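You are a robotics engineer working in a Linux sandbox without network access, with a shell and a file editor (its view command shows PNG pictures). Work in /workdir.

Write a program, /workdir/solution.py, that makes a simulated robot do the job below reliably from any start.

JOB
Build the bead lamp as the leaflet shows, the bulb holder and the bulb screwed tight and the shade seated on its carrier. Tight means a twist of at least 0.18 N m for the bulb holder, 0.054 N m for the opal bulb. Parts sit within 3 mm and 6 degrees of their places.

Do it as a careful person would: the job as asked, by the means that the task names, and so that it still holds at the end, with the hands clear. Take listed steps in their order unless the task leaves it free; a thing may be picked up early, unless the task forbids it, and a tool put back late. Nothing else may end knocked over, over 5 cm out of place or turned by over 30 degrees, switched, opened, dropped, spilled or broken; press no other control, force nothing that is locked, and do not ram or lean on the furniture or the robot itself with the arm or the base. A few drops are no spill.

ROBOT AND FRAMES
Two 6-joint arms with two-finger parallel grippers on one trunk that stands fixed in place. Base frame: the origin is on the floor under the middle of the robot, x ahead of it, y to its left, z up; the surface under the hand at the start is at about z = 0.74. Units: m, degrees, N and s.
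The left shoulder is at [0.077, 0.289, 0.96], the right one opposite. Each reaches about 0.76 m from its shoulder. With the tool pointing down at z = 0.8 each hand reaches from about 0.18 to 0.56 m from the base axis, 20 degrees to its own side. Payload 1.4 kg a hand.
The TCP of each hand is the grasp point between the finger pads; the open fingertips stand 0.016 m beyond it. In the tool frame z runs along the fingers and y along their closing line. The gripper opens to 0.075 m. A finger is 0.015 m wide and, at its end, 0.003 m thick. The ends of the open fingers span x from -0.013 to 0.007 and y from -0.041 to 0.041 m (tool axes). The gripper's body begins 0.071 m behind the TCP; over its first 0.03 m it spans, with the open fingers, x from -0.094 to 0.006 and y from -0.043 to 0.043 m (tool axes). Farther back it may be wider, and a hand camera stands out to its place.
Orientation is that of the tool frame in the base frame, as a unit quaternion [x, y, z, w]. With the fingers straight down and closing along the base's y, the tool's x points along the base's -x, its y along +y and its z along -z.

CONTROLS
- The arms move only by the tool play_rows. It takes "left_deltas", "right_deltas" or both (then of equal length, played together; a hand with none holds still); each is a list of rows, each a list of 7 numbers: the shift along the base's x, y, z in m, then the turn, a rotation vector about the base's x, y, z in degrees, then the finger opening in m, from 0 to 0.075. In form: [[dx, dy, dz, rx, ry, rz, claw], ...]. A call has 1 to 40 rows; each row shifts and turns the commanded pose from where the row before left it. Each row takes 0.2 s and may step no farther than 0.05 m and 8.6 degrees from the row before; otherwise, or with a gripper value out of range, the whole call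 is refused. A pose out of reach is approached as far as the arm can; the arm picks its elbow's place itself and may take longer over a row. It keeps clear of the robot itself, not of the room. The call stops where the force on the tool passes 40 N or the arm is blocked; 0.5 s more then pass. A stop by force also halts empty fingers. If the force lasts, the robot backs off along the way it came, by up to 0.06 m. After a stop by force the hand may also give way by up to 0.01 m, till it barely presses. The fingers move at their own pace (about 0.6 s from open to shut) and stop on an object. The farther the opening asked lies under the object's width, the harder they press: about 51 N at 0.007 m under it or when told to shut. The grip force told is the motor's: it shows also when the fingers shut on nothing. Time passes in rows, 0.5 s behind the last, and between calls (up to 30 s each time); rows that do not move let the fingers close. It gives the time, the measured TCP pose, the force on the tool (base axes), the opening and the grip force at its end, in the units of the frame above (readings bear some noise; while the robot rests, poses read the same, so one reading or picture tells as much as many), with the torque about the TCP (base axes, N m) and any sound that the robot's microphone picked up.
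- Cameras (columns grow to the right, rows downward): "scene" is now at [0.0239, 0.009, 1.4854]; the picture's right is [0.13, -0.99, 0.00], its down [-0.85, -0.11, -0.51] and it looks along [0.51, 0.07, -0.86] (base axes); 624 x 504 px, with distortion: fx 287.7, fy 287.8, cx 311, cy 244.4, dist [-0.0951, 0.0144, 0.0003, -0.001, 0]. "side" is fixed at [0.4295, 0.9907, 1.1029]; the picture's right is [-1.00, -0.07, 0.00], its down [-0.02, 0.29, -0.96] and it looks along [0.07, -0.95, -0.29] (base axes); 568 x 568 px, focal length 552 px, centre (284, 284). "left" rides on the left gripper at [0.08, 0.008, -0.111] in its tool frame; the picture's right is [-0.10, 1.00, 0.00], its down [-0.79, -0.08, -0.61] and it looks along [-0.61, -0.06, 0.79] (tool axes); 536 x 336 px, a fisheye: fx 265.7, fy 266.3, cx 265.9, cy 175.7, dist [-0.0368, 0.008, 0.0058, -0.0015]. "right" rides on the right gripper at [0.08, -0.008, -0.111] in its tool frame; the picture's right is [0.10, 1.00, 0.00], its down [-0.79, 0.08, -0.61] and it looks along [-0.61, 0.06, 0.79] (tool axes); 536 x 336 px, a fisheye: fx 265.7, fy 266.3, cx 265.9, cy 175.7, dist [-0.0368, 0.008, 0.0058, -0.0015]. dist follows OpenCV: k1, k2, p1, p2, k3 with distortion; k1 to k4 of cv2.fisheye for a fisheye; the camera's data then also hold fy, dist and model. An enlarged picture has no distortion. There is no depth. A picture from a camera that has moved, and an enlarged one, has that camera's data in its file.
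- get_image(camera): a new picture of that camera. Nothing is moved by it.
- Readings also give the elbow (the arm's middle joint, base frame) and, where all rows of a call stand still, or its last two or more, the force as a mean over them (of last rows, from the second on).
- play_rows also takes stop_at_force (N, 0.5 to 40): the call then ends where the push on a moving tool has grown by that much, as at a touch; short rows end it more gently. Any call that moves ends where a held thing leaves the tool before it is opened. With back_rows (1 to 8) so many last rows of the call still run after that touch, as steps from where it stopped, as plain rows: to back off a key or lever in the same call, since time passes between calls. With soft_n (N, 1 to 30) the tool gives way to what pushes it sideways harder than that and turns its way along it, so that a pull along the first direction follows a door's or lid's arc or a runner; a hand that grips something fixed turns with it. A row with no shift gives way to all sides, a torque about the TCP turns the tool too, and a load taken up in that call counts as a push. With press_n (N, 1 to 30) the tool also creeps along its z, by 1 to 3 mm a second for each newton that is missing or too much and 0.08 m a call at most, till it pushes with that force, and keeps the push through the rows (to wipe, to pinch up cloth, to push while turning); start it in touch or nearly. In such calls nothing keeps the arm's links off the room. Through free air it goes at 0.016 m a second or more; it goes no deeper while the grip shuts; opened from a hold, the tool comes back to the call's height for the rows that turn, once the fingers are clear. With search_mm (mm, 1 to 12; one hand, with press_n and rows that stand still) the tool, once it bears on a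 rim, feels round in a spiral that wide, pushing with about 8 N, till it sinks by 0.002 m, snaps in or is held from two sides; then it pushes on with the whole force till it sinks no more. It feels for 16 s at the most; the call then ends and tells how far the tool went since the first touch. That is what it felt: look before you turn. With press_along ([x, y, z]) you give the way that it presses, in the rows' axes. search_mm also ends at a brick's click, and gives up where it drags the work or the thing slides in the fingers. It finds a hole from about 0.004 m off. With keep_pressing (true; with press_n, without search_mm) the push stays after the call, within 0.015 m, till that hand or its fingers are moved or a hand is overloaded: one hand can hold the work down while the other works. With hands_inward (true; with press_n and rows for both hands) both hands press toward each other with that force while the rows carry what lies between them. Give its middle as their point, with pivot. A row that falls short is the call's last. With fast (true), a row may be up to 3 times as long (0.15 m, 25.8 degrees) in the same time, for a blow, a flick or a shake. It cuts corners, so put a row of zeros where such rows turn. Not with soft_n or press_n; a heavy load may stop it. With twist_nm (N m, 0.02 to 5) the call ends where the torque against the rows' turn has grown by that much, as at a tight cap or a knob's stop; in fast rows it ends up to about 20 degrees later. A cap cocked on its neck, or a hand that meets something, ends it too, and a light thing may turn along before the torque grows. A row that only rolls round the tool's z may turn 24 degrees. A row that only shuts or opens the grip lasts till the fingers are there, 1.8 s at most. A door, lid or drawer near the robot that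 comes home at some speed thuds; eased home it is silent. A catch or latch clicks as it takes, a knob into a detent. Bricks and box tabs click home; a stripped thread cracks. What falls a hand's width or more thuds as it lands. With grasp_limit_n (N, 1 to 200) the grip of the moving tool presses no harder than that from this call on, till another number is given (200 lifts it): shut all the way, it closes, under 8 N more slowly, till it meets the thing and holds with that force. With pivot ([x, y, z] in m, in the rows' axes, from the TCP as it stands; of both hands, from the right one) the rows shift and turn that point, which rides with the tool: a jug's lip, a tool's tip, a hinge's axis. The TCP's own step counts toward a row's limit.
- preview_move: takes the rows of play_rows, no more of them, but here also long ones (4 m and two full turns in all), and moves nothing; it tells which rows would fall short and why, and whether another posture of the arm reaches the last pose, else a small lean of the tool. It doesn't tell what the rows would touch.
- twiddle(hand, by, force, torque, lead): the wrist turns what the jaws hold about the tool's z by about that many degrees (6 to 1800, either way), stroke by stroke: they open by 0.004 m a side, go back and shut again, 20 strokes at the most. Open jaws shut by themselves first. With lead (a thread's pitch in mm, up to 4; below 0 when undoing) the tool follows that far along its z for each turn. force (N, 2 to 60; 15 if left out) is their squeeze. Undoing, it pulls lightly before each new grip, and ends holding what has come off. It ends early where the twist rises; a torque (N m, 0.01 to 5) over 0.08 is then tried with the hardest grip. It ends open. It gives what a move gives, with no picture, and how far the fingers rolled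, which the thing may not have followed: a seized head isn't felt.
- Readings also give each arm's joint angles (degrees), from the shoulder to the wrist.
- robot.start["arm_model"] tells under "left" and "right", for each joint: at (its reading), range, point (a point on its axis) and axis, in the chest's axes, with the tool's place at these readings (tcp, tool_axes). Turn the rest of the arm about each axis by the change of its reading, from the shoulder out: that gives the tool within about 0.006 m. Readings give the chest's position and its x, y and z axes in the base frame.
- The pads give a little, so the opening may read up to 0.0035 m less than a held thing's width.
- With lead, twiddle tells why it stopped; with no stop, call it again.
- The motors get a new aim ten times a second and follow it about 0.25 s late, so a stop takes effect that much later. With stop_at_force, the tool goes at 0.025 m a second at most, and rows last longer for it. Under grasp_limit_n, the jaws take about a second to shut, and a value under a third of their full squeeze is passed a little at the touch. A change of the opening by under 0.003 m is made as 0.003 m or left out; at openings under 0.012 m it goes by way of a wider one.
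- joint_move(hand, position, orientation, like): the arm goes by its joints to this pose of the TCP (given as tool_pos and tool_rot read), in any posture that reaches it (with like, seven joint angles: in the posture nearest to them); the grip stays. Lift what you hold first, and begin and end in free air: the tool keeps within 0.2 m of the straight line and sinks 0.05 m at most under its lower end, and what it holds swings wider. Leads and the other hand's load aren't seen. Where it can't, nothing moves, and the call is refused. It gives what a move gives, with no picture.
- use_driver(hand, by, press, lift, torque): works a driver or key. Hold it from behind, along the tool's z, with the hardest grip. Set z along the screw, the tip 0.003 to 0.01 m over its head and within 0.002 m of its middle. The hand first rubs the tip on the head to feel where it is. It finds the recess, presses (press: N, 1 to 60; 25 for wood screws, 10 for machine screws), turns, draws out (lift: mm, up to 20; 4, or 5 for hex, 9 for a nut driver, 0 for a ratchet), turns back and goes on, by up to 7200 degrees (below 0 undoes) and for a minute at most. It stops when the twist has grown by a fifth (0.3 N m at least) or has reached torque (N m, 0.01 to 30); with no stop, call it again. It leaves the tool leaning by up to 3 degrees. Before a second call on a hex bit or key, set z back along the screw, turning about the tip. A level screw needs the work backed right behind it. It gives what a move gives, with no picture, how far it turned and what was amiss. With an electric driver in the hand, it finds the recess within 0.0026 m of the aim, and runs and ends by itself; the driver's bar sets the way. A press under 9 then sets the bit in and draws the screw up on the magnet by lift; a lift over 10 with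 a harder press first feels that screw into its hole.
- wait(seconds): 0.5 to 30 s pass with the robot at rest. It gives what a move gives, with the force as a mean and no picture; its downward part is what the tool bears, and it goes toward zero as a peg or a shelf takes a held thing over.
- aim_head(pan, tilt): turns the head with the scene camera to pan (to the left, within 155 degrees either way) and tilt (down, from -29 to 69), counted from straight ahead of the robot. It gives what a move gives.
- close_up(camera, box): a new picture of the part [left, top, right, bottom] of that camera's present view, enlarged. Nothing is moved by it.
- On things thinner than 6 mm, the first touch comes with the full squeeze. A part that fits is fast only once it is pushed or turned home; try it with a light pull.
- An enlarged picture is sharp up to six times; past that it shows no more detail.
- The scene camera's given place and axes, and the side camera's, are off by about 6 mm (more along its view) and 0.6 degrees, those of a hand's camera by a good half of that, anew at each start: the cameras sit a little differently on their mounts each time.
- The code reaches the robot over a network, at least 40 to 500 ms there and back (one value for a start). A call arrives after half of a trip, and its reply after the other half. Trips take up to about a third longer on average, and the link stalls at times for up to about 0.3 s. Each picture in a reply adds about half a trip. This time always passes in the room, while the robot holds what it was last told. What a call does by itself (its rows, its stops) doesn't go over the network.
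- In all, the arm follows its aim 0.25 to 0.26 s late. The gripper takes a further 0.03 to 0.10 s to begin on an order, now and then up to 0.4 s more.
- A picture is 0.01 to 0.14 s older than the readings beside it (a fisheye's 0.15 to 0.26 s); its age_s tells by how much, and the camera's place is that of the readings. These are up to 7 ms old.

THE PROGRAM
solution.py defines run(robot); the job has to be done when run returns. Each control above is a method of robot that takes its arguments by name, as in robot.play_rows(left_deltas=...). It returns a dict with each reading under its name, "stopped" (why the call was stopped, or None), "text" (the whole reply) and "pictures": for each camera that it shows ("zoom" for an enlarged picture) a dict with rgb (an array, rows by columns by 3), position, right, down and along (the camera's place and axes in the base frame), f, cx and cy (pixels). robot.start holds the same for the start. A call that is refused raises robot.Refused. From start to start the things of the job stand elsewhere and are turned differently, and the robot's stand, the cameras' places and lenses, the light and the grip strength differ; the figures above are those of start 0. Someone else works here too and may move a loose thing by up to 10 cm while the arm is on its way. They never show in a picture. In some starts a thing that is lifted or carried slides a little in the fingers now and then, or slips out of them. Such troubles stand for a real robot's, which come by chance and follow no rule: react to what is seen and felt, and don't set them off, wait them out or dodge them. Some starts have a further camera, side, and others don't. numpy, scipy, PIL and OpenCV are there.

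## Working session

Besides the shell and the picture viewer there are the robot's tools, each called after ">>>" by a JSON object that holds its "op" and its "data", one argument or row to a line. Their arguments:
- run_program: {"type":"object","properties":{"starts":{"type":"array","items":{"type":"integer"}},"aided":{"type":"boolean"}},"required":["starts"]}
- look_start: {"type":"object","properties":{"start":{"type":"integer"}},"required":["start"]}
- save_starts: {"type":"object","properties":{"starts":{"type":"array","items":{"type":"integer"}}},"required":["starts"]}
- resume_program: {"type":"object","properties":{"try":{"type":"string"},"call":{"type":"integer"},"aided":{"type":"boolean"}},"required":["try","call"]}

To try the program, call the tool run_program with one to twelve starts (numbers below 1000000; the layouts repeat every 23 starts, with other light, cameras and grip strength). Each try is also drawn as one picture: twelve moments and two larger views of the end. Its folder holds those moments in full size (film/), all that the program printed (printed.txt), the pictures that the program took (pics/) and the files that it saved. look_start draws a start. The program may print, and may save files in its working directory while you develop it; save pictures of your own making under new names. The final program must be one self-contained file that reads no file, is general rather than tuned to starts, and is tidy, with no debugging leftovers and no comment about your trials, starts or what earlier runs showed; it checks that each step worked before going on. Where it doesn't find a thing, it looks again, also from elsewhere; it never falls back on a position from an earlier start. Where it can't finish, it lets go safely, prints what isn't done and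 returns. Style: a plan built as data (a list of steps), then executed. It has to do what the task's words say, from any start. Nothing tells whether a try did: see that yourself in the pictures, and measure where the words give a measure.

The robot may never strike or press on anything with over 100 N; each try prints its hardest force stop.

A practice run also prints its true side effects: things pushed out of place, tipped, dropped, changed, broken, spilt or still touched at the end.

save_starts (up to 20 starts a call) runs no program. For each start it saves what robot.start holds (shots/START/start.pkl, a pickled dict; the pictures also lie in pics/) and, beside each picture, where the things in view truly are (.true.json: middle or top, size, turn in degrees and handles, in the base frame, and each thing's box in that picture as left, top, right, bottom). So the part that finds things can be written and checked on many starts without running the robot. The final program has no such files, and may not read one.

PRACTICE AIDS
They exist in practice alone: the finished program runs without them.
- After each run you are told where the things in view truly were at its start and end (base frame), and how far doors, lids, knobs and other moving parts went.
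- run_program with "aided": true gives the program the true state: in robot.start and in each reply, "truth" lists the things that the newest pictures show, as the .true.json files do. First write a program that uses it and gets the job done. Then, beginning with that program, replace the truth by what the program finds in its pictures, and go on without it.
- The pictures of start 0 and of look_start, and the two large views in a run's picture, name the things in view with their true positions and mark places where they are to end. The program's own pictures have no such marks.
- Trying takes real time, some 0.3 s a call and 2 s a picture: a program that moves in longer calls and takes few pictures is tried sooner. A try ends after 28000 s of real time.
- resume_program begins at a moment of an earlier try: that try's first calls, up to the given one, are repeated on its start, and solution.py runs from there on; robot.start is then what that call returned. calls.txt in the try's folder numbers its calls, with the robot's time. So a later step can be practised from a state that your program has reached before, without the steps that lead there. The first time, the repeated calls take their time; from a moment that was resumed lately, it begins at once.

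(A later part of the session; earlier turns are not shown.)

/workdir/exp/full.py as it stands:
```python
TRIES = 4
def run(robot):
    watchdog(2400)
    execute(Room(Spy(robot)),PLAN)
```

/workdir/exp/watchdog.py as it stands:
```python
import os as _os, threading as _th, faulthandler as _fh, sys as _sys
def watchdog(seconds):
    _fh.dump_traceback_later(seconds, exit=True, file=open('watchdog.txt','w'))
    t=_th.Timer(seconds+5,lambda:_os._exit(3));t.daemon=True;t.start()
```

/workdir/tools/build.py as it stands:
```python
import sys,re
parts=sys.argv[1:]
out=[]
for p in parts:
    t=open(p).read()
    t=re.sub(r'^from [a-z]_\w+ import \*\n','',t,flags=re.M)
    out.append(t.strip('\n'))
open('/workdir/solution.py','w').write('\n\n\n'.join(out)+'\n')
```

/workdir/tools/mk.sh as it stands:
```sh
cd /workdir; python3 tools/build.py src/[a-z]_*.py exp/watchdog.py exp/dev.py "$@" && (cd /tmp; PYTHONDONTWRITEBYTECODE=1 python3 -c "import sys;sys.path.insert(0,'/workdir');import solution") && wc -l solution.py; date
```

```bash
cd /workdir; cat src/k_skills.py src/l_mount.py
```

```text
from j_plan import *


def surround(thing, grow=1.6):
    return thing.centre + grow * (apply(thing.T, thing.dots) - thing.centre)


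def at_rest(thing):
    """The pose in which a thing comes to rest when it is let go on the table."""
    tilt = angle(thing.axis, UP)
    tilt -= min(PATCHES[thing.name][3][:1 if thing.name == "bulb" else None], key=lambda rest: abs(rest - tilt))
    R = about(unit(np.cross(thing.axis, UP)), math.radians(tilt))
    return grounded(thing, turned(thing.T, R, thing.at(PATCHES[thing.name][1])))


def see_held(room, arms, slip, close=None):
    """Measure how the first arm holds its part. Gives the shares of all things in view."""
    thing = arms[0].held
    if close is None and thing.radius < 0.06:
        close = surround(thing)
    for slip in (slip, 0.012):
        shares = look(room, arms, thing, close, slip)
        if shares.get(thing, 0.0) > 0.45:
            return shares
    raise Trouble("the %s doesn't show in the fingers" % thing.name)


def take(room, arm, thing, P, G):
    """Take a part, whose pose is P, with the tool at G in its axes. False if it turns out to lie elsewhere."""
    height, _, width, force = GRIPS[thing.name]
    room.park(room.other(arm))
    thing.T, arm.claw = P, OPEN
    room.travel(arm, arm.solve(backed(P @ G, BACK))[0])
    for back, thing.doubt in ((0.03, 0.006), (0.0, 0.002)):
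        close = surround(thing) if not upright(P) else None
        if look(room, [arm], thing, close).get(thing, 0.0) < 0.5:
            raise Trouble("the %s is not where it was" % thing.name)
        if np.linalg.norm(gap(P, thing.T) * [1, 1, 1, 0.06, 0.06, 0.06]) > 0.015:
            return False
        arm.claw = gape(thing.name)
        arm.move(backed(thing.T @ G, back), 0.5 if back else 0.3, free=bool(back), rest=2 if back else 1)
    arm.settle(thing.T @ G, 0.0012)
    arm.set_claw(0.0, force)
    if not width - 0.006 < arm.opening < width + 0.004:
        raise Trouble("the fingers missed the %s" % thing.name)
    T = arm.T
    arm.held, arm.grip, arm.width = thing, inv(T) @ thing.T, arm.opening
    if thing in room.lamp:
        room.lamp.remove(thing)
    if thing.name == "foot":
        arm.model.burden(True)
        arm.move(arm.T, push=9 * UP, free=False)
    arm.move(shifted(T, 0.04 * UP), 0.4, rest=2)
    see_held(room, [arm], 0.003)
    if thing.name in BEADS + ("bulb",) and apply(arm.grip, height * UP)[2] > 0.0125:
        raise Trouble("the %s has slid to the fingertips" % thing.name)
    return True


def let_go(arm):
    thing, arm.held = arm.held, None
    arm.set_claw(gape(thing.name))
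    if thing.name == "foot":
        arm.model.burden(False)
    arm.back_off(0.04)


def put_down(room, arm, P):
    """Put the held part on the table at pose P."""
    thing = arm.held
    heavy = thing.name == "foot"
    room.travel(arm, arm.solve(shifted(P @ inv(arm.grip), 0.035 * UP))[0], 0.5 if heavy else 1.0, heavy)
    see_held(room, [arm], 0.003)
    P = grounded(thing, straightened(thing, P[:3, 2], P[:3, 3]))
    T = P @ inv(arm.grip)
    T = shifted(T, sunk(T, gape(thing.name)) * UP)
    arm.move(shifted(T, 0.006 * UP), 0.3)
    if heavy:
        arm.bias *= 0
    else:
        arm.settle(shifted(T, 0.006 * UP), 0.0015)
    arm.move(shifted(T, (0.0 if heavy else -0.002) * UP), 0.15, push=np.zeros(3), free=False)
    let_go(arm)
    thing.T, thing.doubt = at_rest(thing), 0.006
    close = surround(thing) if not upright(P) else None
    if look(room, [arm], thing, close).get(thing, 0.0) < 0.5:
        raise Trouble("the %s did not stay where it was put" % thing.name)


def fetch(room, thing, goal):
    """Get a part into a hand that can take it to its goal, by way of stops on the table. Gives that arm."""
    for _ in range(7):
        way, arm = Way(room, thing, goal), room.bearer(thing)
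        if arm is None:
            arm, P, G = way.start()
            if not take(room, arm, thing, P, G):
                continue
        stop = way.onward(arm)
        if stop is None:
            return arm
        put_down(room, arm, stop)
    raise Trouble("the %s can't be got into a fitting grip" % thing.name)


def bring(room, thing, poses):
    """Move a part to the easiest of these poses on the table."""
    arm = fetch(room, thing, lambda arm, grips: table_effort(room, arm, thing, poses, grips, DROP))
    put_down(room, arm, best_leaving(room, arm, poses)[0])


def grasp_effort(room, thing, P, others):
    """The least effort of getting a hand to a part at pose P between these other things."""
    T = (alike(thing.name, P)[None] @ grasps(thing.name)[:, None]).reshape(-1, 4, 4)
    stages = np.array([T, backed(T, BACK / 2), backed(T, BACK), shifted(T, 0.03 * UP)])
    return min(effort(room, arm, stages, gape(thing.name), others, 3).min() for arm in room.arms)


def pushes(room, thing):
    """Ways to push a part over the table with the shut fingers: their cost, the arm, the tool's pose and the shift."""
    others, dots = around(room, thing), apply(thing.T, thing.dots)
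    aim, tools = thing.at(PATCHES[thing.name][1]), backed(leaning(np.arange(-60, 61, 10)), 0.016)
    for way in SPINS[:, :3, 0]:
        tip = (aim + (((dots - aim) @ way).min() - 0.014) * way) * [1, 1, 0] + TABLE * UP
        T = shifted(tools[np.abs(tools[:, :3, 1] @ way) > 0.6], tip)
        T = shifted(T, (sunk(T, 0.0)[:, None].clip(0, 0.009) + 0.003) * UP)
        stages = np.array([T, backed(T, BACK / 2), backed(T, BACK)])
        costs = np.array([effort(room, arm, stages, 0.0, others + [thing], 3) for arm in room.arms])
        costs -= 8 * np.abs(T[:, :3, 1] @ way) + 3 * abs(way @ thing.axis)
        for length in (0.03, 0.06, 0.09, 0.12):
            steps = np.outer(length - np.array([0.02, 0.01, 0.0]), way)
            free = [elbow_room(room, dots + step, others, (0.0,)).min() for step in steps]
            if min(free) < -0.007 or np.isinf(costs).all():
                break
            stages = np.array([shifted(T, step + 0.012 * way) for step in steps[1:]])
            costs += np.array([effort(room, arm, stages, 0.0, others, 2) for arm in room.arms]) / 4
            side, best = np.unravel_index(costs.argmin(), costs.shape)
            after = min(grasp_effort(room, thing, shifted(thing.T, steps[-1]), others), 30)
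            yield costs.min() + after + 300 * max(0.04 - free[-1], 0), room.arms[side], T[best], steps[-1] + 0.012 * way


def nudge(room, thing):
    """Push a part that is hemmed in out into the open."""
    cost, arm, T, push = min(pushes(room, thing), key=lambda way: way[0], default=[np.inf] * 4)
    if np.isinf(cost):
        raise Trouble("no hand can get at the %s" % thing.name)
    G = inv(thing.T) @ T
    room.park(room.other(arm))
    arm.set_claw(0.0, 15)
    room.travel(arm, arm.solve(backed(T, BACK))[0])
    for back, thing.doubt in ((0.03, 0.006), (0.0, 0.002)):
        look(room, [arm], thing)
        arm.move(backed(thing.T @ G, back), 0.3, rest=2)
    arm.move(shifted(thing.T @ G, push), 0.1, free=False)
    del room.things[thing.name]
    arm.move(shifted(arm.T, -0.008 * unit(push)), 0.2)
    arm.back_off(BACK)
    arm.set_claw(OPEN)


def rake(room, thing, shade):
    """Draw a part that is out of reach nearer, with the shade put over it like a cup."""
    others = [other for other in around(room, thing) if other is not shade]
    ways = np.vstack([length * SPINS[:, :3, 0] for length in (0.08, 0.11, 0.14, 0.18)])
    starts = thing.centre * [1, 1, 0] + TABLE * UP + (0.062 - thing.radius) * unit(ways)
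    ends = starts + ways - 0.045 * unit(ways)
    free = np.min([elbow_room(room, starts + t * ways, others) for t in np.linspace(0, 1, 6)], 0)
    reach = np.min([np.linalg.norm(ends[:, :2] - arm.origin[:2, 3], axis=1) for arm in room.arms], 0)
    best = np.argmin(reach.clip(0.5) + 0.3 * np.linalg.norm(ways, axis=1) + 5 * (0.1 - free).clip(0))
    start, end = starts[best], starts[best] + ways[best]
    if free[best] < 0.082:
        raise Trouble("the %s is out of the hands' reach" % thing.name)

    def goal(arm, grips):
        T = np.array([pose(p=point) @ SPINS @ grips[:, None] for point in (start, end)])
        return effort(room, arm, np.vstack([T, shifted(T, 0.07 * UP)]), OPEN, others, 2)

    arm = fetch(room, shade, goal)
    P = pose(p=start + 0.07 * UP) @ SPINS[goal(arm, inv(arm.grip)[None]).argmin()]
    room.travel(arm, arm.solve(P @ inv(arm.grip))[0])
    see_held(room, [arm], 0.003)
    for point in (start + 0.006 * UP, end + 0.006 * UP, end + 0.07 * UP):
        T = straightened(shade, UP, point) @ inv(arm.grip)
        arm.move(T, 0.2, rest=3)
        arm.settle(T, 0.002, shade.at(0))
        thing.T = shifted(thing.T, (shade.at(0) - 0.045 * unit(end - start) - thing.centre) * [1, 1, 0])
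    poses = np.vstack(stops(room, shade))
    bring(room, shade, poses[np.linalg.norm(poses[:, :3, 3] - thing.centre, axis=1) > 0.2])
    del room.things[thing.name]


def stand(room, foot):
    """Stand the foot where both arms can work on the lamp, first clearing away the parts that lie there."""
    here = foot.T[None, :3, 3] * [1, 1, 0] + TABLE * UP
    points = np.vstack([here, places(room, 0.01)])
    costs = site_costs(room, points)
    costs[0] += np.inf if room.bearer(foot) else -CLEARING
    room.site = points[costs.argmin()]
    for thing in around(room, foot):
        if thing.name in GRIPS and crowding(thing, room.site[None])[0] > CLEARING and not room.bearer(foot):
            bring(room, thing, np.vstack(stops(room, thing)))
    if costs.argmin() > 0:
        bring(room, foot, alike("foot", pose(p=room.site)))
    if site_costs(room, foot.T[None, :3, 3])[0] > costs.min() + 12:
        raise Trouble("the foot does not stand where it should")
    room.lamp, room.site = [foot], None
from k_skills import *

OFFERS = 6


def tool_over_lamp(room, arm, level):
    """The tool's pose that holds its part upright on the lamp's axis at a level."""
    return straightened(arm.held, UP, room.lamp[0].at(level)) @ inv(arm.grip)


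def off_axis(room, thing):
    return (thing.at(0) - room.lamp[0].at(0)) * [1, 1, 0]


def column(room, low, high, radius):
    """The corners of a box round the lamp's axis."""
    return room.lamp[0].at(0) + np.array(list(itertools.product((-radius, radius), (-radius, radius), (low, high))))


def see_over_lamp(room, arms, slip):
    """Measure the held part against the lamp."""
    thing = arms[0].held
    close = column(room, LEVELS[thing.name][0] - 0.05, thing.level + 0.05, min(thing.radius, 0.035))
    shares = see_held(room, arms, slip, None if thing.name == "shade" else close)
    if max(shares.get(part, 0.0) for part in room.lamp) < 0.55:
        raise Trouble("the lamp is not where it was")
    if angle(thing.axis, UP) > 22 or thing.name == "bulb" and shares[thing] < 0.66:
        raise Trouble("the %s has turned in the fingers" % thing.name)


def call_watcher(room, arm, postures, level):
    """Have the other arm's camera watch the lamp from the side, if it can. Gives the arms that look."""
    other = room.other(arm)
    q = watch_posture(room, other, room.lamp[0].at(level), postures)
    if q is None:
        return [arm]
    other.claw = OPEN
    room.travel(other, q)
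    return [arm, other]


def hover(room, thing):
    """Fetch a part and hold it over the lamp. Gives the arms that look, the holding one first."""
    meet, leave, _ = LEVELS[thing.name]
    arm = fetch(room, thing, lambda arm, grips: lamp_effort(room, arm, thing, grips))
    T = on_lamp(room, meet + 0.025)[lamp_effort(room, arm, thing, inv(arm.grip)[None]).argmin()] @ inv(arm.grip)
    if np.linalg.norm(off_axis(room, thing)) < 0.02:
        T = tool_over_lamp(room, arm, meet + 0.025)
    room.travel(arm, arm.solve(T)[0])
    postures = arm.solve(np.array([shifted(T, -dz * UP) for dz in (0.02, 0.0, meet + 0.025 - leave)]))[0]
    arms = call_watcher(room, arm, postures, leave if thing.name == "shade" else meet)
    room.lamp[0].doubt = 0.005
    see_over_lamp(room, arms, 0.003)
    arm.move(tool_over_lamp(room, arm, meet + 0.011), 0.3, rest=2)
    see_over_lamp(room, arms, 0.001)
    return arms


def align(room, arms, level, offset, within):
    """Hold the part at a level, on the lamp's axis but for the offset."""
    arm, thing = arms[0], arms[0].held
    for _ in range(4):
        T = shifted(tool_over_lamp(room, arm, level), offset)
        arm.move(T, 0.15, rest=2)
        arm.settle(T, 0.7 * within, thing.at(0))
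        see_over_lamp(room, arms, 0.0005)
        if np.linalg.norm(off_axis(room, thing) - offset) < within and angle(thing.axis, UP) < 2:
            return


def enter(room, arms):
    """Get the held part's lower end onto the rod or into the socket, aiming off against the side that it misses to."""
    arm, thing = arms[0], arms[0].held
    meet, leave, _ = LEVELS[thing.name]
    depth, offset = max(meet - 0.011, leave - 0.004), np.zeros(3)
    for _ in range(OFFERS):
        align(room, arms, meet + 0.004, offset, 0.0007)
        for level in (depth, depth - 0.004):
            arm.move(shifted(tool_over_lamp(room, arm, level), offset), 0.08, free=False, rest=2)
            see_over_lamp(room, arms, 0.001)
            miss = off_axis(room, thing)
            if thing.level < max(meet - 0.006, leave + 0.002) and np.linalg.norm(miss) < 0.004:
                return
            if angle(thing.axis, UP) > 5:
                break
        offset = 0.7 * offset - 0.0008 * unit(miss)
        arm.move(shifted(arm.T, 0.014 * UP), 0.3, rest=2)
        see_over_lamp(room, arms, 0.002)
    raise Trouble("the %s won't go onto the lamp" % thing.name)


def lower(room, arm):
    """Guide the held part down the rod as far as the hand has room."""
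    thing = arm.held
    levels = np.arange(thing.level - 0.002, LEVELS[thing.name][2], -0.002)
    if len(levels):
        q, spare = arm.solve(np.array([tool_over_lamp(room, arm, level) for level in levels]))
        fine = (spare > 0.01) & (room.clearance(arm, q, gape(thing.name)) > 0.003) | (levels >= LEVELS[thing.name][1])
        if fine[0]:
            arm.follow(q[:fine.cumprod().sum()], 0.2, free=False)


def seen_on_lamp(room, arms, thing):
    """Whether a part shows on the lamp. It counts as one of the lamp's parts if it does."""
    meet, leave, seat = LEVELS[thing.name]
    level = leave if thing.name in SCREWED else seat
    thing.T, thing.doubt = straightened(thing, UP, room.lamp[0].at(level)), 0.004
    room.things[thing.name], room.lamp[0].doubt = thing, 0.003
    room.lamp.append(thing)
    close = None if thing.name == "shade" else column(room, level - 0.02, level + 0.06, 0.035)
    if look(room, arms, thing, close).get(thing, 0.0) > 0.5 and seat - 0.004 < thing.level < level + 0.005:
        return True
    room.lamp.remove(thing)
    return False


def thread(room, thing):
    """Put a part on the rod, or the bulb into the holder."""
    if thing in room.lamp:
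        return
    arms = hover(room, thing)
    enter(room, arms)
    if thing.name in BEADS:
        room.park(room.other(arms[0]))
        arms = arms[:1]
    if thing.name not in SCREWED:
        lower(room, arms[0])
    let_go(arms[0])
    if not seen_on_lamp(room, arms, thing):
        del room.things[thing.name]
        raise Trouble("the %s doesn't show on the lamp" % thing.name)
    room.park(room.other(arms[0]))


def cover(room, shade):
    """Lower the shade over the bulb and seat it between the carrier's tabs."""
    meet, _, seat = LEVELS["shade"]
    arms = hover(room, shade)
    arm, offset = arms[0], np.zeros(3)
    for level in (meet - 0.03, seat + 0.035):
        arm.move(tool_over_lamp(room, arm, level), 0.3, rest=2)
        see_over_lamp(room, arms, 0.001)
    align(room, arms, seat + 0.018, offset, 0.002)
    for _ in range(3):
        align(room, arms, seat + 0.006, offset, 0.0012)
        for level in (seat - 0.003, seat - 0.007):
            arm.move(shifted(tool_over_lamp(room, arm, level), offset), 0.1, free=False, rest=2)
            see_over_lamp(room, arms, 0.002)
            if shade.level < seat + 0.002:
                break
        miss = off_axis(room, shade)
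        if np.linalg.norm(miss) < 0.0016:
            break
        offset = 0.7 * offset - 0.0008 * unit(miss)
    let_go(arm)
    if not seen_on_lamp(room, arms, shade):
        raise Trouble("the shade doesn't show on the carrier")
    if np.linalg.norm(off_axis(room, shade)) > 0.003 or shade.level > seat + 0.0025 or angle(shade.axis, UP) > 2.5:
        raise Trouble("the shade sits askew")
```

```bash
cd /workdir; for s in 65 66; do echo == $s; grep aim_head runs/031_start$s/calls.txt | tr '\n' ';'; echo; done; ls runs/031_start65/pics | head -8; cat exp/dev.py; cat exp/res.py; cat tools/sm.sh
```

```text
== 65
7 17.2 s aim_head;
== 66
7 14.6 s aim_head;
000_left.json
000_left.png
000_right.json
000_right.png
000_scene.json
000_scene.png
000_side.json
000_side.png
import pickle as _pk, time as _time
NAMES={'weighted lamp foot':'foot','blue lamp bead':'blue','cream lamp bead':'cream','red lamp bead':'red','green lamp bead':'green','brass shade carrier':'carrier','coiled rope shade':'shade','bulb holder':'holder','opal bulb':'bulb','drilled bulb block':'block'}
np.set_printoptions(precision=2,suppress=True,linewidth=170)
_LOG=open('log.txt','w',buffering=1)
def log(*a): print(*a,file=_LOG)
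MM=np.array([1e3,1e3,1e3,57.3,57.3,57.3])
def draw_view(v,things):
    im=v.rgb[:,:,::-1].copy()
    for t in things:
        for p in outline(v,t,things)[1]: cv2.circle(im,tuple(int(x) for x in (p*16)),14,(0,255,0),-1,cv2.LINE_AA,4)
    return im
class Spy:
    """logs every call"""
    def __init__(s,robot):
        s._r=robot;s.start=robot.start;s.Refused=robot.Refused;s.n=0;s.truth={};s.last=robot.start;s.note(robot.start)
    def note(s,r):
        for t in r.get('truth') or []:
            if t['name'] in NAMES: s.truth[NAMES[t['name']]]=t
    def __getattr__(s,name):
        f=getattr(s._r,name)
        def g(**k):
            r=f(**k);s.n+=1;s.note(r)
            if 't' in r: s.last=r
            if name not in('get_image','close_up'):
                side='left' if 'left_deltas' in k or k.get('hand')=='left' else 'right'
                opts={a:b for a,b in k.items() if 'deltas' not in a}
                extra=[l for l in r['text'].split('\n') if l and not l.startswith(('t:','left_','right_','chest','head pan','left joints','right joints'))]
                log('  #%d t=%.1f %s %s%d'%(s.n,r.get('t',0),name[:4],side[0],len(k.get(side+'_deltas',[]))),opts or '',r.get(side+'_tool_pos'),'F',r.get(side+'_force'),'M',r.get(side+'_moment'),r.get(side+'_opening'),r.get(side+'_gripper_force'),r['stopped'] or '',' | '.join(extra)[:400])
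            return r
        return g
_look,_match=look,match
_count=[0];_last=[None]
def match(room,eyes,*a,**k):
    r=_match(room,eyes,*a,**k);_last[0]=eyes,r[1];return r
HH=dict(foot=85,blue=19,cream=16.5,red=14.5,green=12,carrier=8,shade=66,holder=21,bulb=35,block=11)
def true_note(room,arm):
    t=arm.held or (room.lamp[-1] if room.lamp else None);tr=room.robot.truth
    if t is None or not room.lamp or np.linalg.norm(off_axis(room,t))>0.03: return ''
    s='| %s off %s lev %.1f tilt %.1f'%(t.name[:3],(1e3*off_axis(room,t)[:2]).round(1).tolist(),1e3*t.level,angle(t.axis,UP))
    if t.name in tr and 'foot' in tr:
        d=1e3*(np.array(tr[t.name]['centre'])-tr['foot']['centre']);e=1e3*(t.at(HH[t.name]/1e3)-room.lamp[0].at(0.085))
        s+=' ERR %s tilt %s yaw %s/%s ft %s'%((e-d).round(1).tolist(),tr[t.name].get('tilt'),tr[t.name].get('yaw'),tr['foot'].get('yaw'),tr['foot'].get('tilt'))
    return s
def look(room,arms,*a,**k):
    T0=[x.T for x in arms];t0=_time.process_time()
    old={n:t.centre for n,t in room.things.items()};g0=arms[0].grip
    st=_pk.loads(_pk.dumps(state(room)));st.update(doubts={n:t.doubt for n,t in room.things.items()},sides=[x.side for x in arms],args=[x.name if isinstance(x,Thing) else x for x in a])
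    r=_look(room,arms,*a,**k);_count[0]+=1
    st['truth']=room.robot.truth;_pk.dump(st,open('look%03d.pkl'%_count[0],'wb'))
    log('look%d'%_count[0],' '.join('%s %s'%(x.side[0],(gap(T,x.T)*MM).round(1).tolist()) for x,T in zip(arms,T0)),' '.join('%s%.0f'%(t.name[:3],100*s) for t,s in r.items()),
        'grip %s'%(gap(g0,arms[0].grip)*MM).round(1).tolist() if arms[0].held is not None else '',
        {n[:3]:(1e3*(t.centre-old[n])).round(1).tolist() for n,t in room.things.items() if np.linalg.norm(t.centre-old[n])>0.0012 and t not in room.lamp[1:] and t is not arms[0].held} or '','%.1fs'%(_time.process_time()-t0),true_note(room,arms[0]))
    eyes,ev=_last[0];ims=[draw_view(v,ev) for e in eyes for v in e.views];h=max(i.shape[0] for i in ims)
    cv2.imwrite('look%03d.jpg'%_count[0],np.hstack([np.pad(i,((0,h-i.shape[0]),(0,0),(0,0))) for i in ims]))
    return r
_survey=survey;_sc=[0]
def survey(room):
    t0=_time.process_time();v=_survey(room);_sc[0]+=1
    log('SURVEY',_sc[0],'front %.3f'%room.front,{n:t.centre.round(3).tolist()+[round(angle(t.axis,UP))] for n,t in room.things.items()},'%.1fs'%(_time.process_time()-t0))
    cv2.imwrite('survey%d.jpg'%_sc[0],draw_view(v,list(room.things.values())))
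    return v
def state(room):
    return dict(n=room.robot.n,things={n:t.T for n,t in room.things.items()},lamp=[t.name for t in room.lamp],tight=[t.name for t in room.lamp if t.tight],front=room.front,head=room.head,fixtures=[(t.pieces[0].points,t.T) for t in room.fixtures[1:]],
      arms=[dict({k:v for k,v in a.__dict__.items() if k not in('robot','model','held')},x=a.model.x,P=a.model.P,held=a.held and a.held.name) for a in room.arms])
def save(room,name):
    d=dict(state(room),start={k:v for k,v in room.robot.start.items() if k!='truth'} if name in('foot',) else None)
    _pk.dump(d,open(name+'.pkl','wb'));log('SAVED',name,room.robot.n)
def restore(robot,run,name):
    robot=Spy(robot);d=_pk.load(open('/workdir/runs/%s/%s.pkl'%(run,name),'rb'));robot.n=d['n']
    robot.start=d.get('start') or _pk.load(open('/workdir/shots/6/start.pkl','rb'));room=Room(robot)
    room.things={n:Thing(n,SHAPES[n],T) for n,T in d['things'].items()};room.lamp=[room.things[n] for n in d['lamp']];room.front=d['front'];room.head=d.get('head')
    for t in room.things.values(): t.doubt,t.tight=0.001,t.name in d.get('tight',[])
    room.fixtures+=[Thing('leaflet',[Piece(p,None)],T) for p,T in d.get('fixtures',[])]
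    for a,s in zip(room.arms,d['arms']):
        a.model.x,a.model.P=s.pop('x'),s.pop('P');h=s.pop('held');a.__dict__.update(s);a.held=room.things[h] if h else None
    return room
def lag(arm): return np.degrees(arm.command-arm.motors-arm.bias)
_follow=Arm.follow
def follow(arm,path,*a,**k):
    q0=arm.q;r=_follow(arm,path,*a,**k)
    log('     miss',(gap(arm.model.forward(np.array(path)[-1]),arm.T)*MM).round(1).tolist(),'dq',np.degrees(arm.q-q0).round(1).tolist(),'lag',np.degrees(arm.command-arm.motors).round(2).tolist(),'lev',(100*levers(arm.q)[1:4]).round().tolist())
    print(int(arm.side=='left'),int(k.get('free',True) and not r),k.get('rest',1),a[0] if a else k.get('pace',1),int(arm.held is not None),*np.degrees(np.r_[arm.q-q0,arm.command-arm.motors]).round(3),*levers(arm.q).round(3),*arm.sense,*np.degrees(arm.q).round(1),file=_LAG)
    return r
_LAG=open('lag.txt','w',buffering=1)
Arm.follow=follow

import traceback as _tb
def report(e):
    tb=_tb.extract_tb(e.__traceback__)
    msg='TROUBLE t=%.0f %s%s @ %s'%(_room[0].robot.last.get('t',0),'' if isinstance(e,Trouble) else type(e).__name__+' ',str(e)[:150],'>'.join(f.name for f in tb[1:] if not f.name.startswith('_')))
    log(msg);print(msg[:110])
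    if not isinstance(e,Trouble): log(''.join(_tb.format_exception(e)))
_room=[None];_perform=perform;_t0=_time.time()
def perform(room,action,name):
    _room[0]=room;save(room,name);t=room.robot.last.get('t',0);r=_perform(room,action,name)
    log('STEP',name,r,'t=%.0f dt=%.0f real=%.0f cpu=%.0f'%(room.robot.last.get('t',0),room.robot.last.get('t',0)-t,_time.time()-_t0,_time.process_time()));return r
def _traced(f):
    def _g(*a,**k):
        log('>>',f.__name__,*[x.name if isinstance(x,Thing) else x.side if isinstance(x,Arm) else '' for x in a]);return f(*a,**k)
    return _g
for _n in 'take put_down nudge rake enter align lower recover search_lamp search_table free_hand call_watcher seen_on_lamp'.split(): globals()[_n]=_traced(globals()[_n])
_stroke=stroke
def stroke(arm,thing,path,twists):
    n=len(twists);r=_stroke(arm,thing,path,twists);log('STROKE',thing.name,len(path),r,twists[n:]);return r
TRIES = 3
def run(robot):
    watchdog(900)
    room=restore(robot,'028_start59','holder')
    execute(room,PLAN[6:])
# usage: sm.sh run  -> steps and troubles
cd /workdir; for d in runs/$1_*; do echo "$d: $(grep -E '^STEP' $d/log.txt | awk '{printf "%s%s:%s ", substr($2,1,3), ($3=="True"?"":"!"), substr($5,4)}') $(grep -E '^STEP' $d/log.txt | tail -1 | cut -d' ' -f6-) takes $(grep -c '>> take' $d/log.txt) aligns $(grep -c '>> align' $d/log.txt)"; done
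```

```bash
cd /workdir; cat src/h_scene.py src/i_grasp.py
```

```text
from g_look import *


def scene_view(robot):
    """One sharp picture of the table, put together from enlarged parts of the head camera's view."""
    whole = View(robot.get_image(camera="scene")["pictures"]["scene"])
    region = np.array([[x, y, z] for x in (0.14, 0.84) for y in (-0.6, 0.72) for z in (TABLE, TABLE + 0.13)])
    uv = whole.project(region)
    size = [whole.width, whole.height]
    low, high = np.clip(uv.min(0), 0, size), np.clip(uv.max(0), 0, size)
    counts = np.ceil((high - low) / np.multiply(size, 0.36)).astype(int)
    zooms = []
    for cell in itertools.product(*map(range, counts)):
        box = np.r_[low + (high - low) * cell / counts - 6, low + (high - low) * np.add(cell, 1) / counts + 6]
        zooms.append(zoom_of(robot, whole, np.clip(box, 0, size + size)))
    focal = 850.0
    corners = np.array([(np.array([[0, 0], [z.width, z.height]]) - z.centre) / z.f for z in zooms]) * focal
    centre = -corners[:, 0].min(0)
    shape = tuple(int(v) for v in corners[:, 1].max(0) + centre)
    total, weight = np.zeros(shape[::-1] + (3,), np.float32), np.full(shape[::-1], 1e-6, np.float32)
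    for zoom in zooms:
        k = focal / zoom.f
        M = np.c_[k * np.eye(2), centre - k * zoom.centre]
        ramps = [np.minimum(np.arange(n), np.arange(n)[::-1]).clip(0, 20) for n in (zoom.height, zoom.width)]
        share = cv2.warpAffine(np.outer(*ramps).astype(np.float32), M, shape)
        gain = np.exp(-zoom.table @ np.linalg.inv(TONES)).astype(np.float32)
        total += cv2.warpAffine((zoom.rgb + np.float32(12)) * gain, M, shape) * share[..., None]
        weight += share
    R = whole.T[:3, :3]
    return View(dict(rgb=np.clip(total / weight[..., None] - 12, 0, 255), position=whole.T[:3, 3], right=R[:, 0],
                     down=R[:, 1], along=R[:, 2], f=focal, cx=centre[0] + 0.5, cy=centre[1] + 0.5))


GRID = np.stack(np.meshgrid(np.arange(0.12, 0.96, 0.002), np.arange(-0.6, 0.76, 0.002), indexing="ij"), -1)
# How a thing is spotted: a colour, the height on its axis and the radius (m) of a patch
# of that colour, and the tilts (degrees) at which the thing can rest on the table.
PATCHES = {
    "foot": ("foot", 0.0185, 0.06, [0]),
    "shade": ("rope", 0.03, 0.06, [0, 111.3]),
    "blue": ("blue", 0.019, 0.027, [0, 90]),
    "red": ("red", 0.0145, 0.021, [0, 90]),
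    "green": ("green", 0.012, 0.018, [0, 90]),
    "block": ("walnut", 0.016, 0.028, [0]),
    "bulb": ("opal", GLOBE, 0.02, [71, 102]),
    "cream": ("cream", 0.0165, 0.024, [0, 90]),
    "holder": ("black", 0.0275, 0.012, [90, 0, 180]),
    "carrier": ("brass", 0.008, 0.013, [0]),
}


def top_view(view, height):
    """The tones that a view shows on a level plane so far over the table, and where it shows any."""
    P = apply(inv(view.T), np.dstack([GRID, np.full(GRID.shape[:2], TABLE + height)]))
    uv = view.pixels(P)
    return view.tones(sample(view.image, uv)), view.inside(uv, 2) & (P[..., 2] > 0.04)


def find_front(view):
    """The x of the table's front edge."""
    tones, _ = top_view(view, 0.0)
    wood = (np.abs(tones) < [0.6, 0.1, 0.12]).all(2)[:, np.abs(GRID[0, :, 1] - 0.05) < 0.4].mean(1)
    steps = np.cumsum(np.where(GRID[:, 0, 0] < 0.4, wood - 0.4, 0))
    return GRID[steps.argmin(), 0, 0] + 0.012


def find_leaflet(view):
    """The room that the standing leaflet takes up, as a thing."""
    tones, _ = top_view(view, 0.0)
    paper = (ndimage.uniform_filter(tones[..., 1] + tones[..., 2], 3) < -0.2) & (tones[..., 0] > -0.2)
    paper = ndimage.uniform_filter(paper.astype(float), 5) > 0.4
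    paper = ndimage.binary_opening(ndimage.binary_fill_holes(paper & (GRID[..., 0] > 0.35)), np.ones((9, 9)))
    labels, count = ndimage.label(paper)
    sizes = ndimage.sum(paper, labels, range(1, count + 1))
    if count == 0 or sizes.max() < 3000:
        return []
    points = GRID[labels == 1 + sizes.argmax()]
    ways = about(UP, np.radians(np.arange(-40, 41)))[:, :2, :2]
    depths = np.einsum("pi,wi->wp", points, ways[:, :, 0])
    way = ways[np.argmin(np.percentile(depths, 12, axis=1) - np.percentile(depths, 1, axis=1))]
    local = points @ way
    front = np.percentile(local[:, 0], 1) - 0.008
    low, high = np.percentile(local[local[:, 0] < front + 0.035, 1], [0.5, 99.5])
    piece = prism([(0, 0), (180, 0), (90, 280), (40, 280)], 1000 * low - 10, 1000 * high + 10, None)
    R = np.eye(3)
    R[:2, :2] = way
    return [Thing("leaflet", [piece], pose(R, R[:, 0] * front + TABLE * UP))]


def rests(name, tilt, step=6):
    """Poses of a thing that rests at a tilt with its patch over the origin, one for each heading."""
    R = about(Y, math.radians(tilt))
    lowest = min((piece.points @ R[2]).min() for piece in SHAPES[name])
    T = pose(R, [-R[0, 2] * PATCHES[name][1], 0, TABLE - lowest])
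    span = 90 if name in ("carrier", "block") else 1 if tilt % 180 == 0 else 360
    return pose(about(UP, np.radians(np.arange(0, span, step)))) @ T


def patches(room, view, hiding, colour, level, radius):
    """The likeliest places on the table under a round patch of colour at a level."""
    tones, shown = top_view(view, level - TABLE)
    reach = int(radius / 0.002 * 1.7)
    x, y = np.mgrid[-reach:reach + 1, -reach:reach + 1] * 0.002 / radius
    apart, sector = np.hypot(x, y), np.round(np.arctan2(y, x) * 2 / np.pi) % 4
    parts = [apart < 0.9] + [(apart > 1.25) & (apart < 1.7) & (sector == k) for k in range(4)]
    inner, *outer = (np.float32(part / part.sum()) for part in parts)
    contrast = np.array([cv2.filter2D(tones, -1, inner - part) for part in outer])
    contrast = contrast[..., 0].clip(0) if colour in ("cream", "opal") else np.linalg.norm(contrast, axis=3)
    contrast = np.sort(contrast, 0)[:2].mean(0)
    score = cv2.filter2D(likeness(tones, colour), -1, inner) * contrast / (contrast + 0.3)
    score *= shown & (GRID[..., 0] > room.front - 0.01) & (GRID[..., 0] < 0.86)
    peaks = np.flatnonzero((score == ndimage.maximum_filter(score, reach)) & (score > 0.08))
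    places = GRID.reshape(-1, 2)[peaks[np.argsort(-score.flat[peaks])]]
    points = np.c_[places, np.full(len(places), level)]
    for thing in hiding:
        points = points[~thing.hides(view.T[:3, 3], points, 0.015 if thing.name == "hand" else -0.001)]
    return points[:5] * [1, 1, 0]


def possible(thing, poses, others):
    """Those of the poses in which a thing is not inside another, and leans on one if its tilt needs that."""
    points = apply(poses, thing.dots).reshape(-1, 3)
    free = np.min([np.full(len(points), 0.06)] + [t.distance(points) for t in others], 0).reshape(len(poses), -1)
    leans = (poses[:, 2, 2] < 0) & (thing.name == "bulb")
    return poses[(free.min(1) > -0.008) & (~leans | (free[:, thing.dots[:, 2] < 0.017].min(1) < 0.004))]


def refine(view, thing, hiding, search, within=0.001):
    """Fit a thing on the table to a view whose place is known. Gives the share met and the points' number."""
    view = view.cut(apply(thing.T, thing.dots), 60)
    return fit([(view, thing)], [resting([thing], search)], hiding, search, (0.005, 0.004, 2 * within))[0]


def find(room, view, name, pieces=None, within=0.001):
    """Search a view for a thing that stands or lies on the table. Gives it, or None."""
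    thing, best, best_share = Thing(name, pieces or SHAPES[name]), None, 0.55
    others = list(room.things.values())
    hiding = others + room.fixtures[1:] + [arm.hand for arm in room.arms]
    colour, height, radius, tilts = PATCHES[name]
    rested = np.vstack([rests(name, tilt, 6 if name in ("bulb", "carrier") else 12) for tilt in tilts])
    search = 0.008 + 0.3 * radius
    places = patches(room, view, hiding, colour, apply(rested[0], height * UP)[2], radius)
    if name == "cream":
        places = np.vstack([patches(room, view, hiding, "hole", TABLE + 0.0315, 0.0055), places])
    for place in places:
        poses, results = possible(thing, shifted(rested, place), others), []
        if not len(poses):
            continue
        for thing.T in [poses[0], *ranked([view], thing, poses, hiding, search)[:3]]:
            usual = abs(thing.T[2, 2] - rested[0, 2, 2]) < 0.1
            share, count = refine(view, thing, hiding, search, within)
            results.append(((share - 0.5 + 0.08 * usual) * count if count else -np.inf, share, thing.T))
        _, share, T = max(results, key=lambda result: result[0])
        if share > best_share:
            best, best_share = Thing(name, thing.pieces, T), share + 0.1
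        if share > 0.75:
            break
    return best


def first_survey(room, view):
    """Find the table's edge and the leaflet, and correct the head camera's place by the large things' sizes."""
    room.front = find_front(view)
    room.fixtures += find_leaflet(view)
    found = [find(room, view, name, within=0.003) for name in ("foot", "shade", "block", "carrier")]
    found = [thing for thing in found if thing is not None]
    for _ in range(2 if found else 0):
        frees = [Free([view], view.T[:3, 3], spread(0.007, 0.6))] + [resting([thing], 0.05) for thing in found]
        fit([(view, thing) for thing in found], frees, found, reaches=(0.005, 0.003, 0.002))
    room.head = view.T


def take_stock(room, view):
    """Check in a view that the things are where they were, and search it for those that are not."""
    loose = [thing for thing in room.standing() if thing not in room.lamp]
    everything = list(room.things.values()) + [part for arm in room.arms for part in (arm.hand, arm.links)]
    for thing in loose:
        T = thing.T
        share, count = refine(view, thing, everything, 0.004)
        if count and share < (0.75 if thing.name == "bulb" else 0.6):
            del room.things[thing.name]
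        elif np.linalg.norm(thing.T[:3, 3] - T[:3, 3]) < 0.003 + thing.doubt:
            thing.T = T
    if room.lamp:
        foot = room.lamp[0]
        solid = [thing for thing in room.lamp if thing.name != "carrier"]
        lamp = Thing("foot", [piece.moved(inv(foot.T) @ t.T) for t in solid for piece in t.pieces], foot.T)
        if refine(view, lamp, [t for t in everything if t not in solid and t.name in room.things], 0.008)[0] < 0.5:
            members = {thing.name: room.things.pop(thing.name) for thing in room.lamp}
            lamp = find(room, view, "foot", lamp.pieces) or foot
            room.things.update(members)
        shift = (lamp.T[:3, 3] - foot.T[:3, 3]) * [1, 1, 0]
        if np.linalg.norm(shift) > 0.004:
            for thing in room.lamp:
                thing.T, foot.doubt = shifted(thing.T, shift), 0.003
    find_missing(room, view)


def find_missing(room, view):
    for name in PATCHES:
        if name not in room.things:
            thing = find(room, view, name)
            if thing is not None:
                room.things[name] = thing


def survey(room):
    """Take the empty hands out of the head camera's view and find all things that it shows."""
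    for arm in room.arms:
        if arm.held is None:
            room.park(arm)
    if room.head is None:
        room.robot.aim_head(pan=5, tilt=60)
    view = scene_view(room.robot)
    view.table = table_tone(view, room, room.standing())
    if room.head is None:
        first_survey(room, view)
    view.T = room.head
    take_stock(room, view)
    return view


def begin(room):
    """Find all things, and measure by them how the arms truly stood at the start."""
    eyes = [Eye(room, arm) for arm in room.arms]
    for eye in eyes:
        eye.find_mount()
        eye.arm.follow(np.linspace(eye.arm.q, np.r_[eye.arm.q[0], READY[1:]], 8)[1:])
    survey(room)
    match(room, eyes)
    for eye in eyes:
        eye.learn()
from h_scene import *

# Where a part is gripped: height on its axis, how far that lies beyond the TCP, width (m), force (N).
GRIPS = {
    "foot": (0.135, 0.0, 0.0097, 60),
    "blue": (0.019, 0.001, 0.0576, 40),
    "cream": (0.0165, 0.003, 0.0516, 40),
    "red": (0.0145, 0.005, 0.0456, 40),
    "green": (0.012, 0.0075, 0.0396, 40),
    "carrier": (0.010, 0.010, 0.026, 30),
    "holder": (0.028, 0.008, 0.0262, 30),
    "bulb": (GLOBE, 0.003, 0.0448, 18),
    "shade": (0.126, 0.003, 0.0534, 20),
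}
LEANS = np.radians(np.arange(-135, 136, 3))
SPINS = pose(about(UP, np.radians(np.arange(0, 360, 15))))
BACK, DROP = 0.07, 0.008
STRETCHED = math.radians(-56)


def gape(name):
    """How wide the fingers open for a part."""
    return min(OPEN, GRIPS[name][2] + 0.028)


def leaning(leans):
    """Tool poses at the origin that lean by these degrees from straight down, at all headings."""
    return (SPINS[:, None] @ pose(about(Y, np.radians(leans)) @ np.diag([-1.0, 1, -1]))).reshape(-1, 4, 4)


def clear_of(pieces, poses, opening):
    """Which of the tool poses, and the way into them, leave the hand clear of the pieces."""
    balls = hand_balls(opening)
    points = apply(np.array([poses, backed(poses, 0.02)]), balls[:, :3])
    free = Thing("part", pieces).distance(points.reshape(-1, 3)).reshape(points.shape[:-1]) - balls[:, 3]
    return free.min((0, 2)) > 0.001


@cache
def grasps(name):
    """Tool poses in a part's own axes, at all leans against its axis. The bulb's globe can be taken askew too."""
    height, depth, width, _ = GRIPS[name]
    poses = pose(about(Y, -LEANS) @ np.diag([-1.0, 1, -1]), height * UP) @ pose(p=[0.001, 0, -depth])
    if name == "carrier":
        poses = SPINS[3] @ poses
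    if name == "bulb":
        ups = about(Y, np.radians([-71, 71]))[..., 2]
        askew = np.vstack([turned(poses[poses[:, :3, 2] @ up < -0.55][::2], about(up, turn), height * UP)
                           for up in ups for turn in np.radians([-54, -36, -18, 18, 36, 54])])
        poses = np.vstack([poses, askew[clear_of(SHAPES[name][1:], askew, width)]])
    return poses[clear_of(SHAPES[name], poses, gape(name))]


def upright(T):
    return abs(T[2, 2]) > 0.9


def alike(name, T):
    """The poses in which a part looks as at T, and in which it can be gripped along its y."""
    if upright(T):
        poses = T @ (SPINS[::6] if name == "carrier" else SPINS)
    else:
        y = unit(np.cross(UP, T[:3, 2]))
        poses = pose(np.c_[np.cross(y, T[:3, 2]), y, T[:3, 2]], T[:3, 3]) @ SPINS[::12]
    if name in BEADS and not upright(T):
        poses = np.vstack([poses, poses @ pose(about(Y, np.pi), 2 * GRIPS[name][0] * UP)])
    return poses


def effort(room, arm, stages, opening, things, checked):
    """How awkward it is for an arm to pass through each series of tool poses; infinite if it cannot.

    stages has the series along its first axis; the first few (checked) must be clear of the things."""
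    shape = stages.shape[1:-2]
    stages = stages.reshape(len(stages), -1, 4, 4)
    cost = np.full(stages.shape[1], np.inf)
    wrists = apply(stages[0], -TOOL[None])[:, 0] - arm.origin[:3, 3]
    near = np.linalg.norm(stages[0, :, :2, 3] - arm.origin[:2, 3], axis=1)
    able = np.flatnonzero((near > 0.17) & (stages[0, :, 2, 2] < 0.1) & (np.linalg.norm(wrists, axis=1) < 0.61))
    if len(able):
        q, spare = arm.solve(stages[:, able])
        spare = np.minimum(spare, q[..., 2] - STRETCHED).min(0)
        keep = (spare > (0 if arm.held is None else -0.025)) & (np.ptp(q, axis=0).max(1) < 1.0)
        able, q, spare = able[keep], q[:, keep], spare[keep]
    if len(able):
        centres, radii = arm_balls(arm, q[0], opening)
        keep = (centres[..., 2] - radii).min(1) > TABLE
        able, q, spare = able[keep], q[:, keep], spare[keep]
    if len(able):
        free = np.min([room.clearance(arm, q[k], opening, things=things, floor=0.012) for k in range(checked)], 0)
        wrist = q[0, :, 4:] ** 2 @ [0.3, 0.15]
        cost[able] = np.where(free > 0.001, wrist + 0.14 / (spare + 0.04) + 150 * np.maximum(0.012 - free, 0)
                              + 10 * np.maximum(0.03 - free, 0) + 0.6 * (1 + stages[0, able, 2, 2]), np.inf)
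    return cost.reshape(shape)


def around(room, thing):
    return [other for other in room.standing() if other is not thing]


def sunk(T, opening):
    """How far a hand at each of these poses must be raised to clear the table."""
    balls = hand_balls(opening)
    return (TABLE + 0.0005 - T[..., 2, 3] - (T[..., 2, :3] @ balls[:, :3].T - balls[:, 3]).min(-1)).clip(0)


def table_effort(room, arm, thing, poses, grips, drop=0.0):
    """For each grip and each pose of a part on the table: the effort of taking or leaving it there.

    Where the hand would touch the table, the part may be let go up to drop (m) higher."""
    T = poses[None] @ grips[:, None]
    rise = np.minimum(sunk(T, gape(thing.name)), drop) if drop else np.zeros(T.shape[:2])
    T = shifted(T, rise[..., None] * UP)
    stages = np.array([T, backed(T, BACK / 2), backed(T, BACK), shifted(T, 0.03 * UP)])
    return effort(room, arm, stages, gape(thing.name), around(room, thing), 3) + 400 * rise


def best_leaving(room, arm, poses, more=0.0):
    """Of these poses on the table, the easiest for the held part, tilted a little if need be; and its effort."""
    grip, tilts = inv(arm.grip), np.array([0, -3, 3, -7, 7])
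    grips = np.array([turned(grip, about(grip[:3, 1], math.radians(a)), grip[:3, 3]) for a in tilts])
    cost = table_effort(room, arm, arm.held, poses, grips, DROP) + 0.4 * np.abs(tilts)[:, None] + more
    tilt, best = np.unravel_index(cost.argmin(), cost.shape)
    return poses[best] @ grips[tilt] @ arm.grip, cost.min()


def on_lamp(room, height):
    """The poses of a part at a height on the lamp's axis."""
    return pose(p=room.things["foot"].at(height)) @ SPINS


def lamp_effort(room, arm, thing, grips):
    """For each grip and each of a part's poses on the lamp: the effort of putting it there."""
    meet, leave, _ = LEVELS[thing.name]
    T = on_lamp(room, leave)[None] @ grips[:, None]
    over = shifted(T, (meet - leave + 0.02) * UP)
    stages = np.array([T, backed(T, 0.04), over, (T + over) / 2])
    return effort(room, arm, stages, gape(thing.name), around(room, thing), 2)
```

```bash
cd /workdir; rm -rf runs/02[0-7]_*/pics; sh tools/mk.sh exp/full.py
```

```text
2461 solution.py
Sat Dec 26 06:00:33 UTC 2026
```

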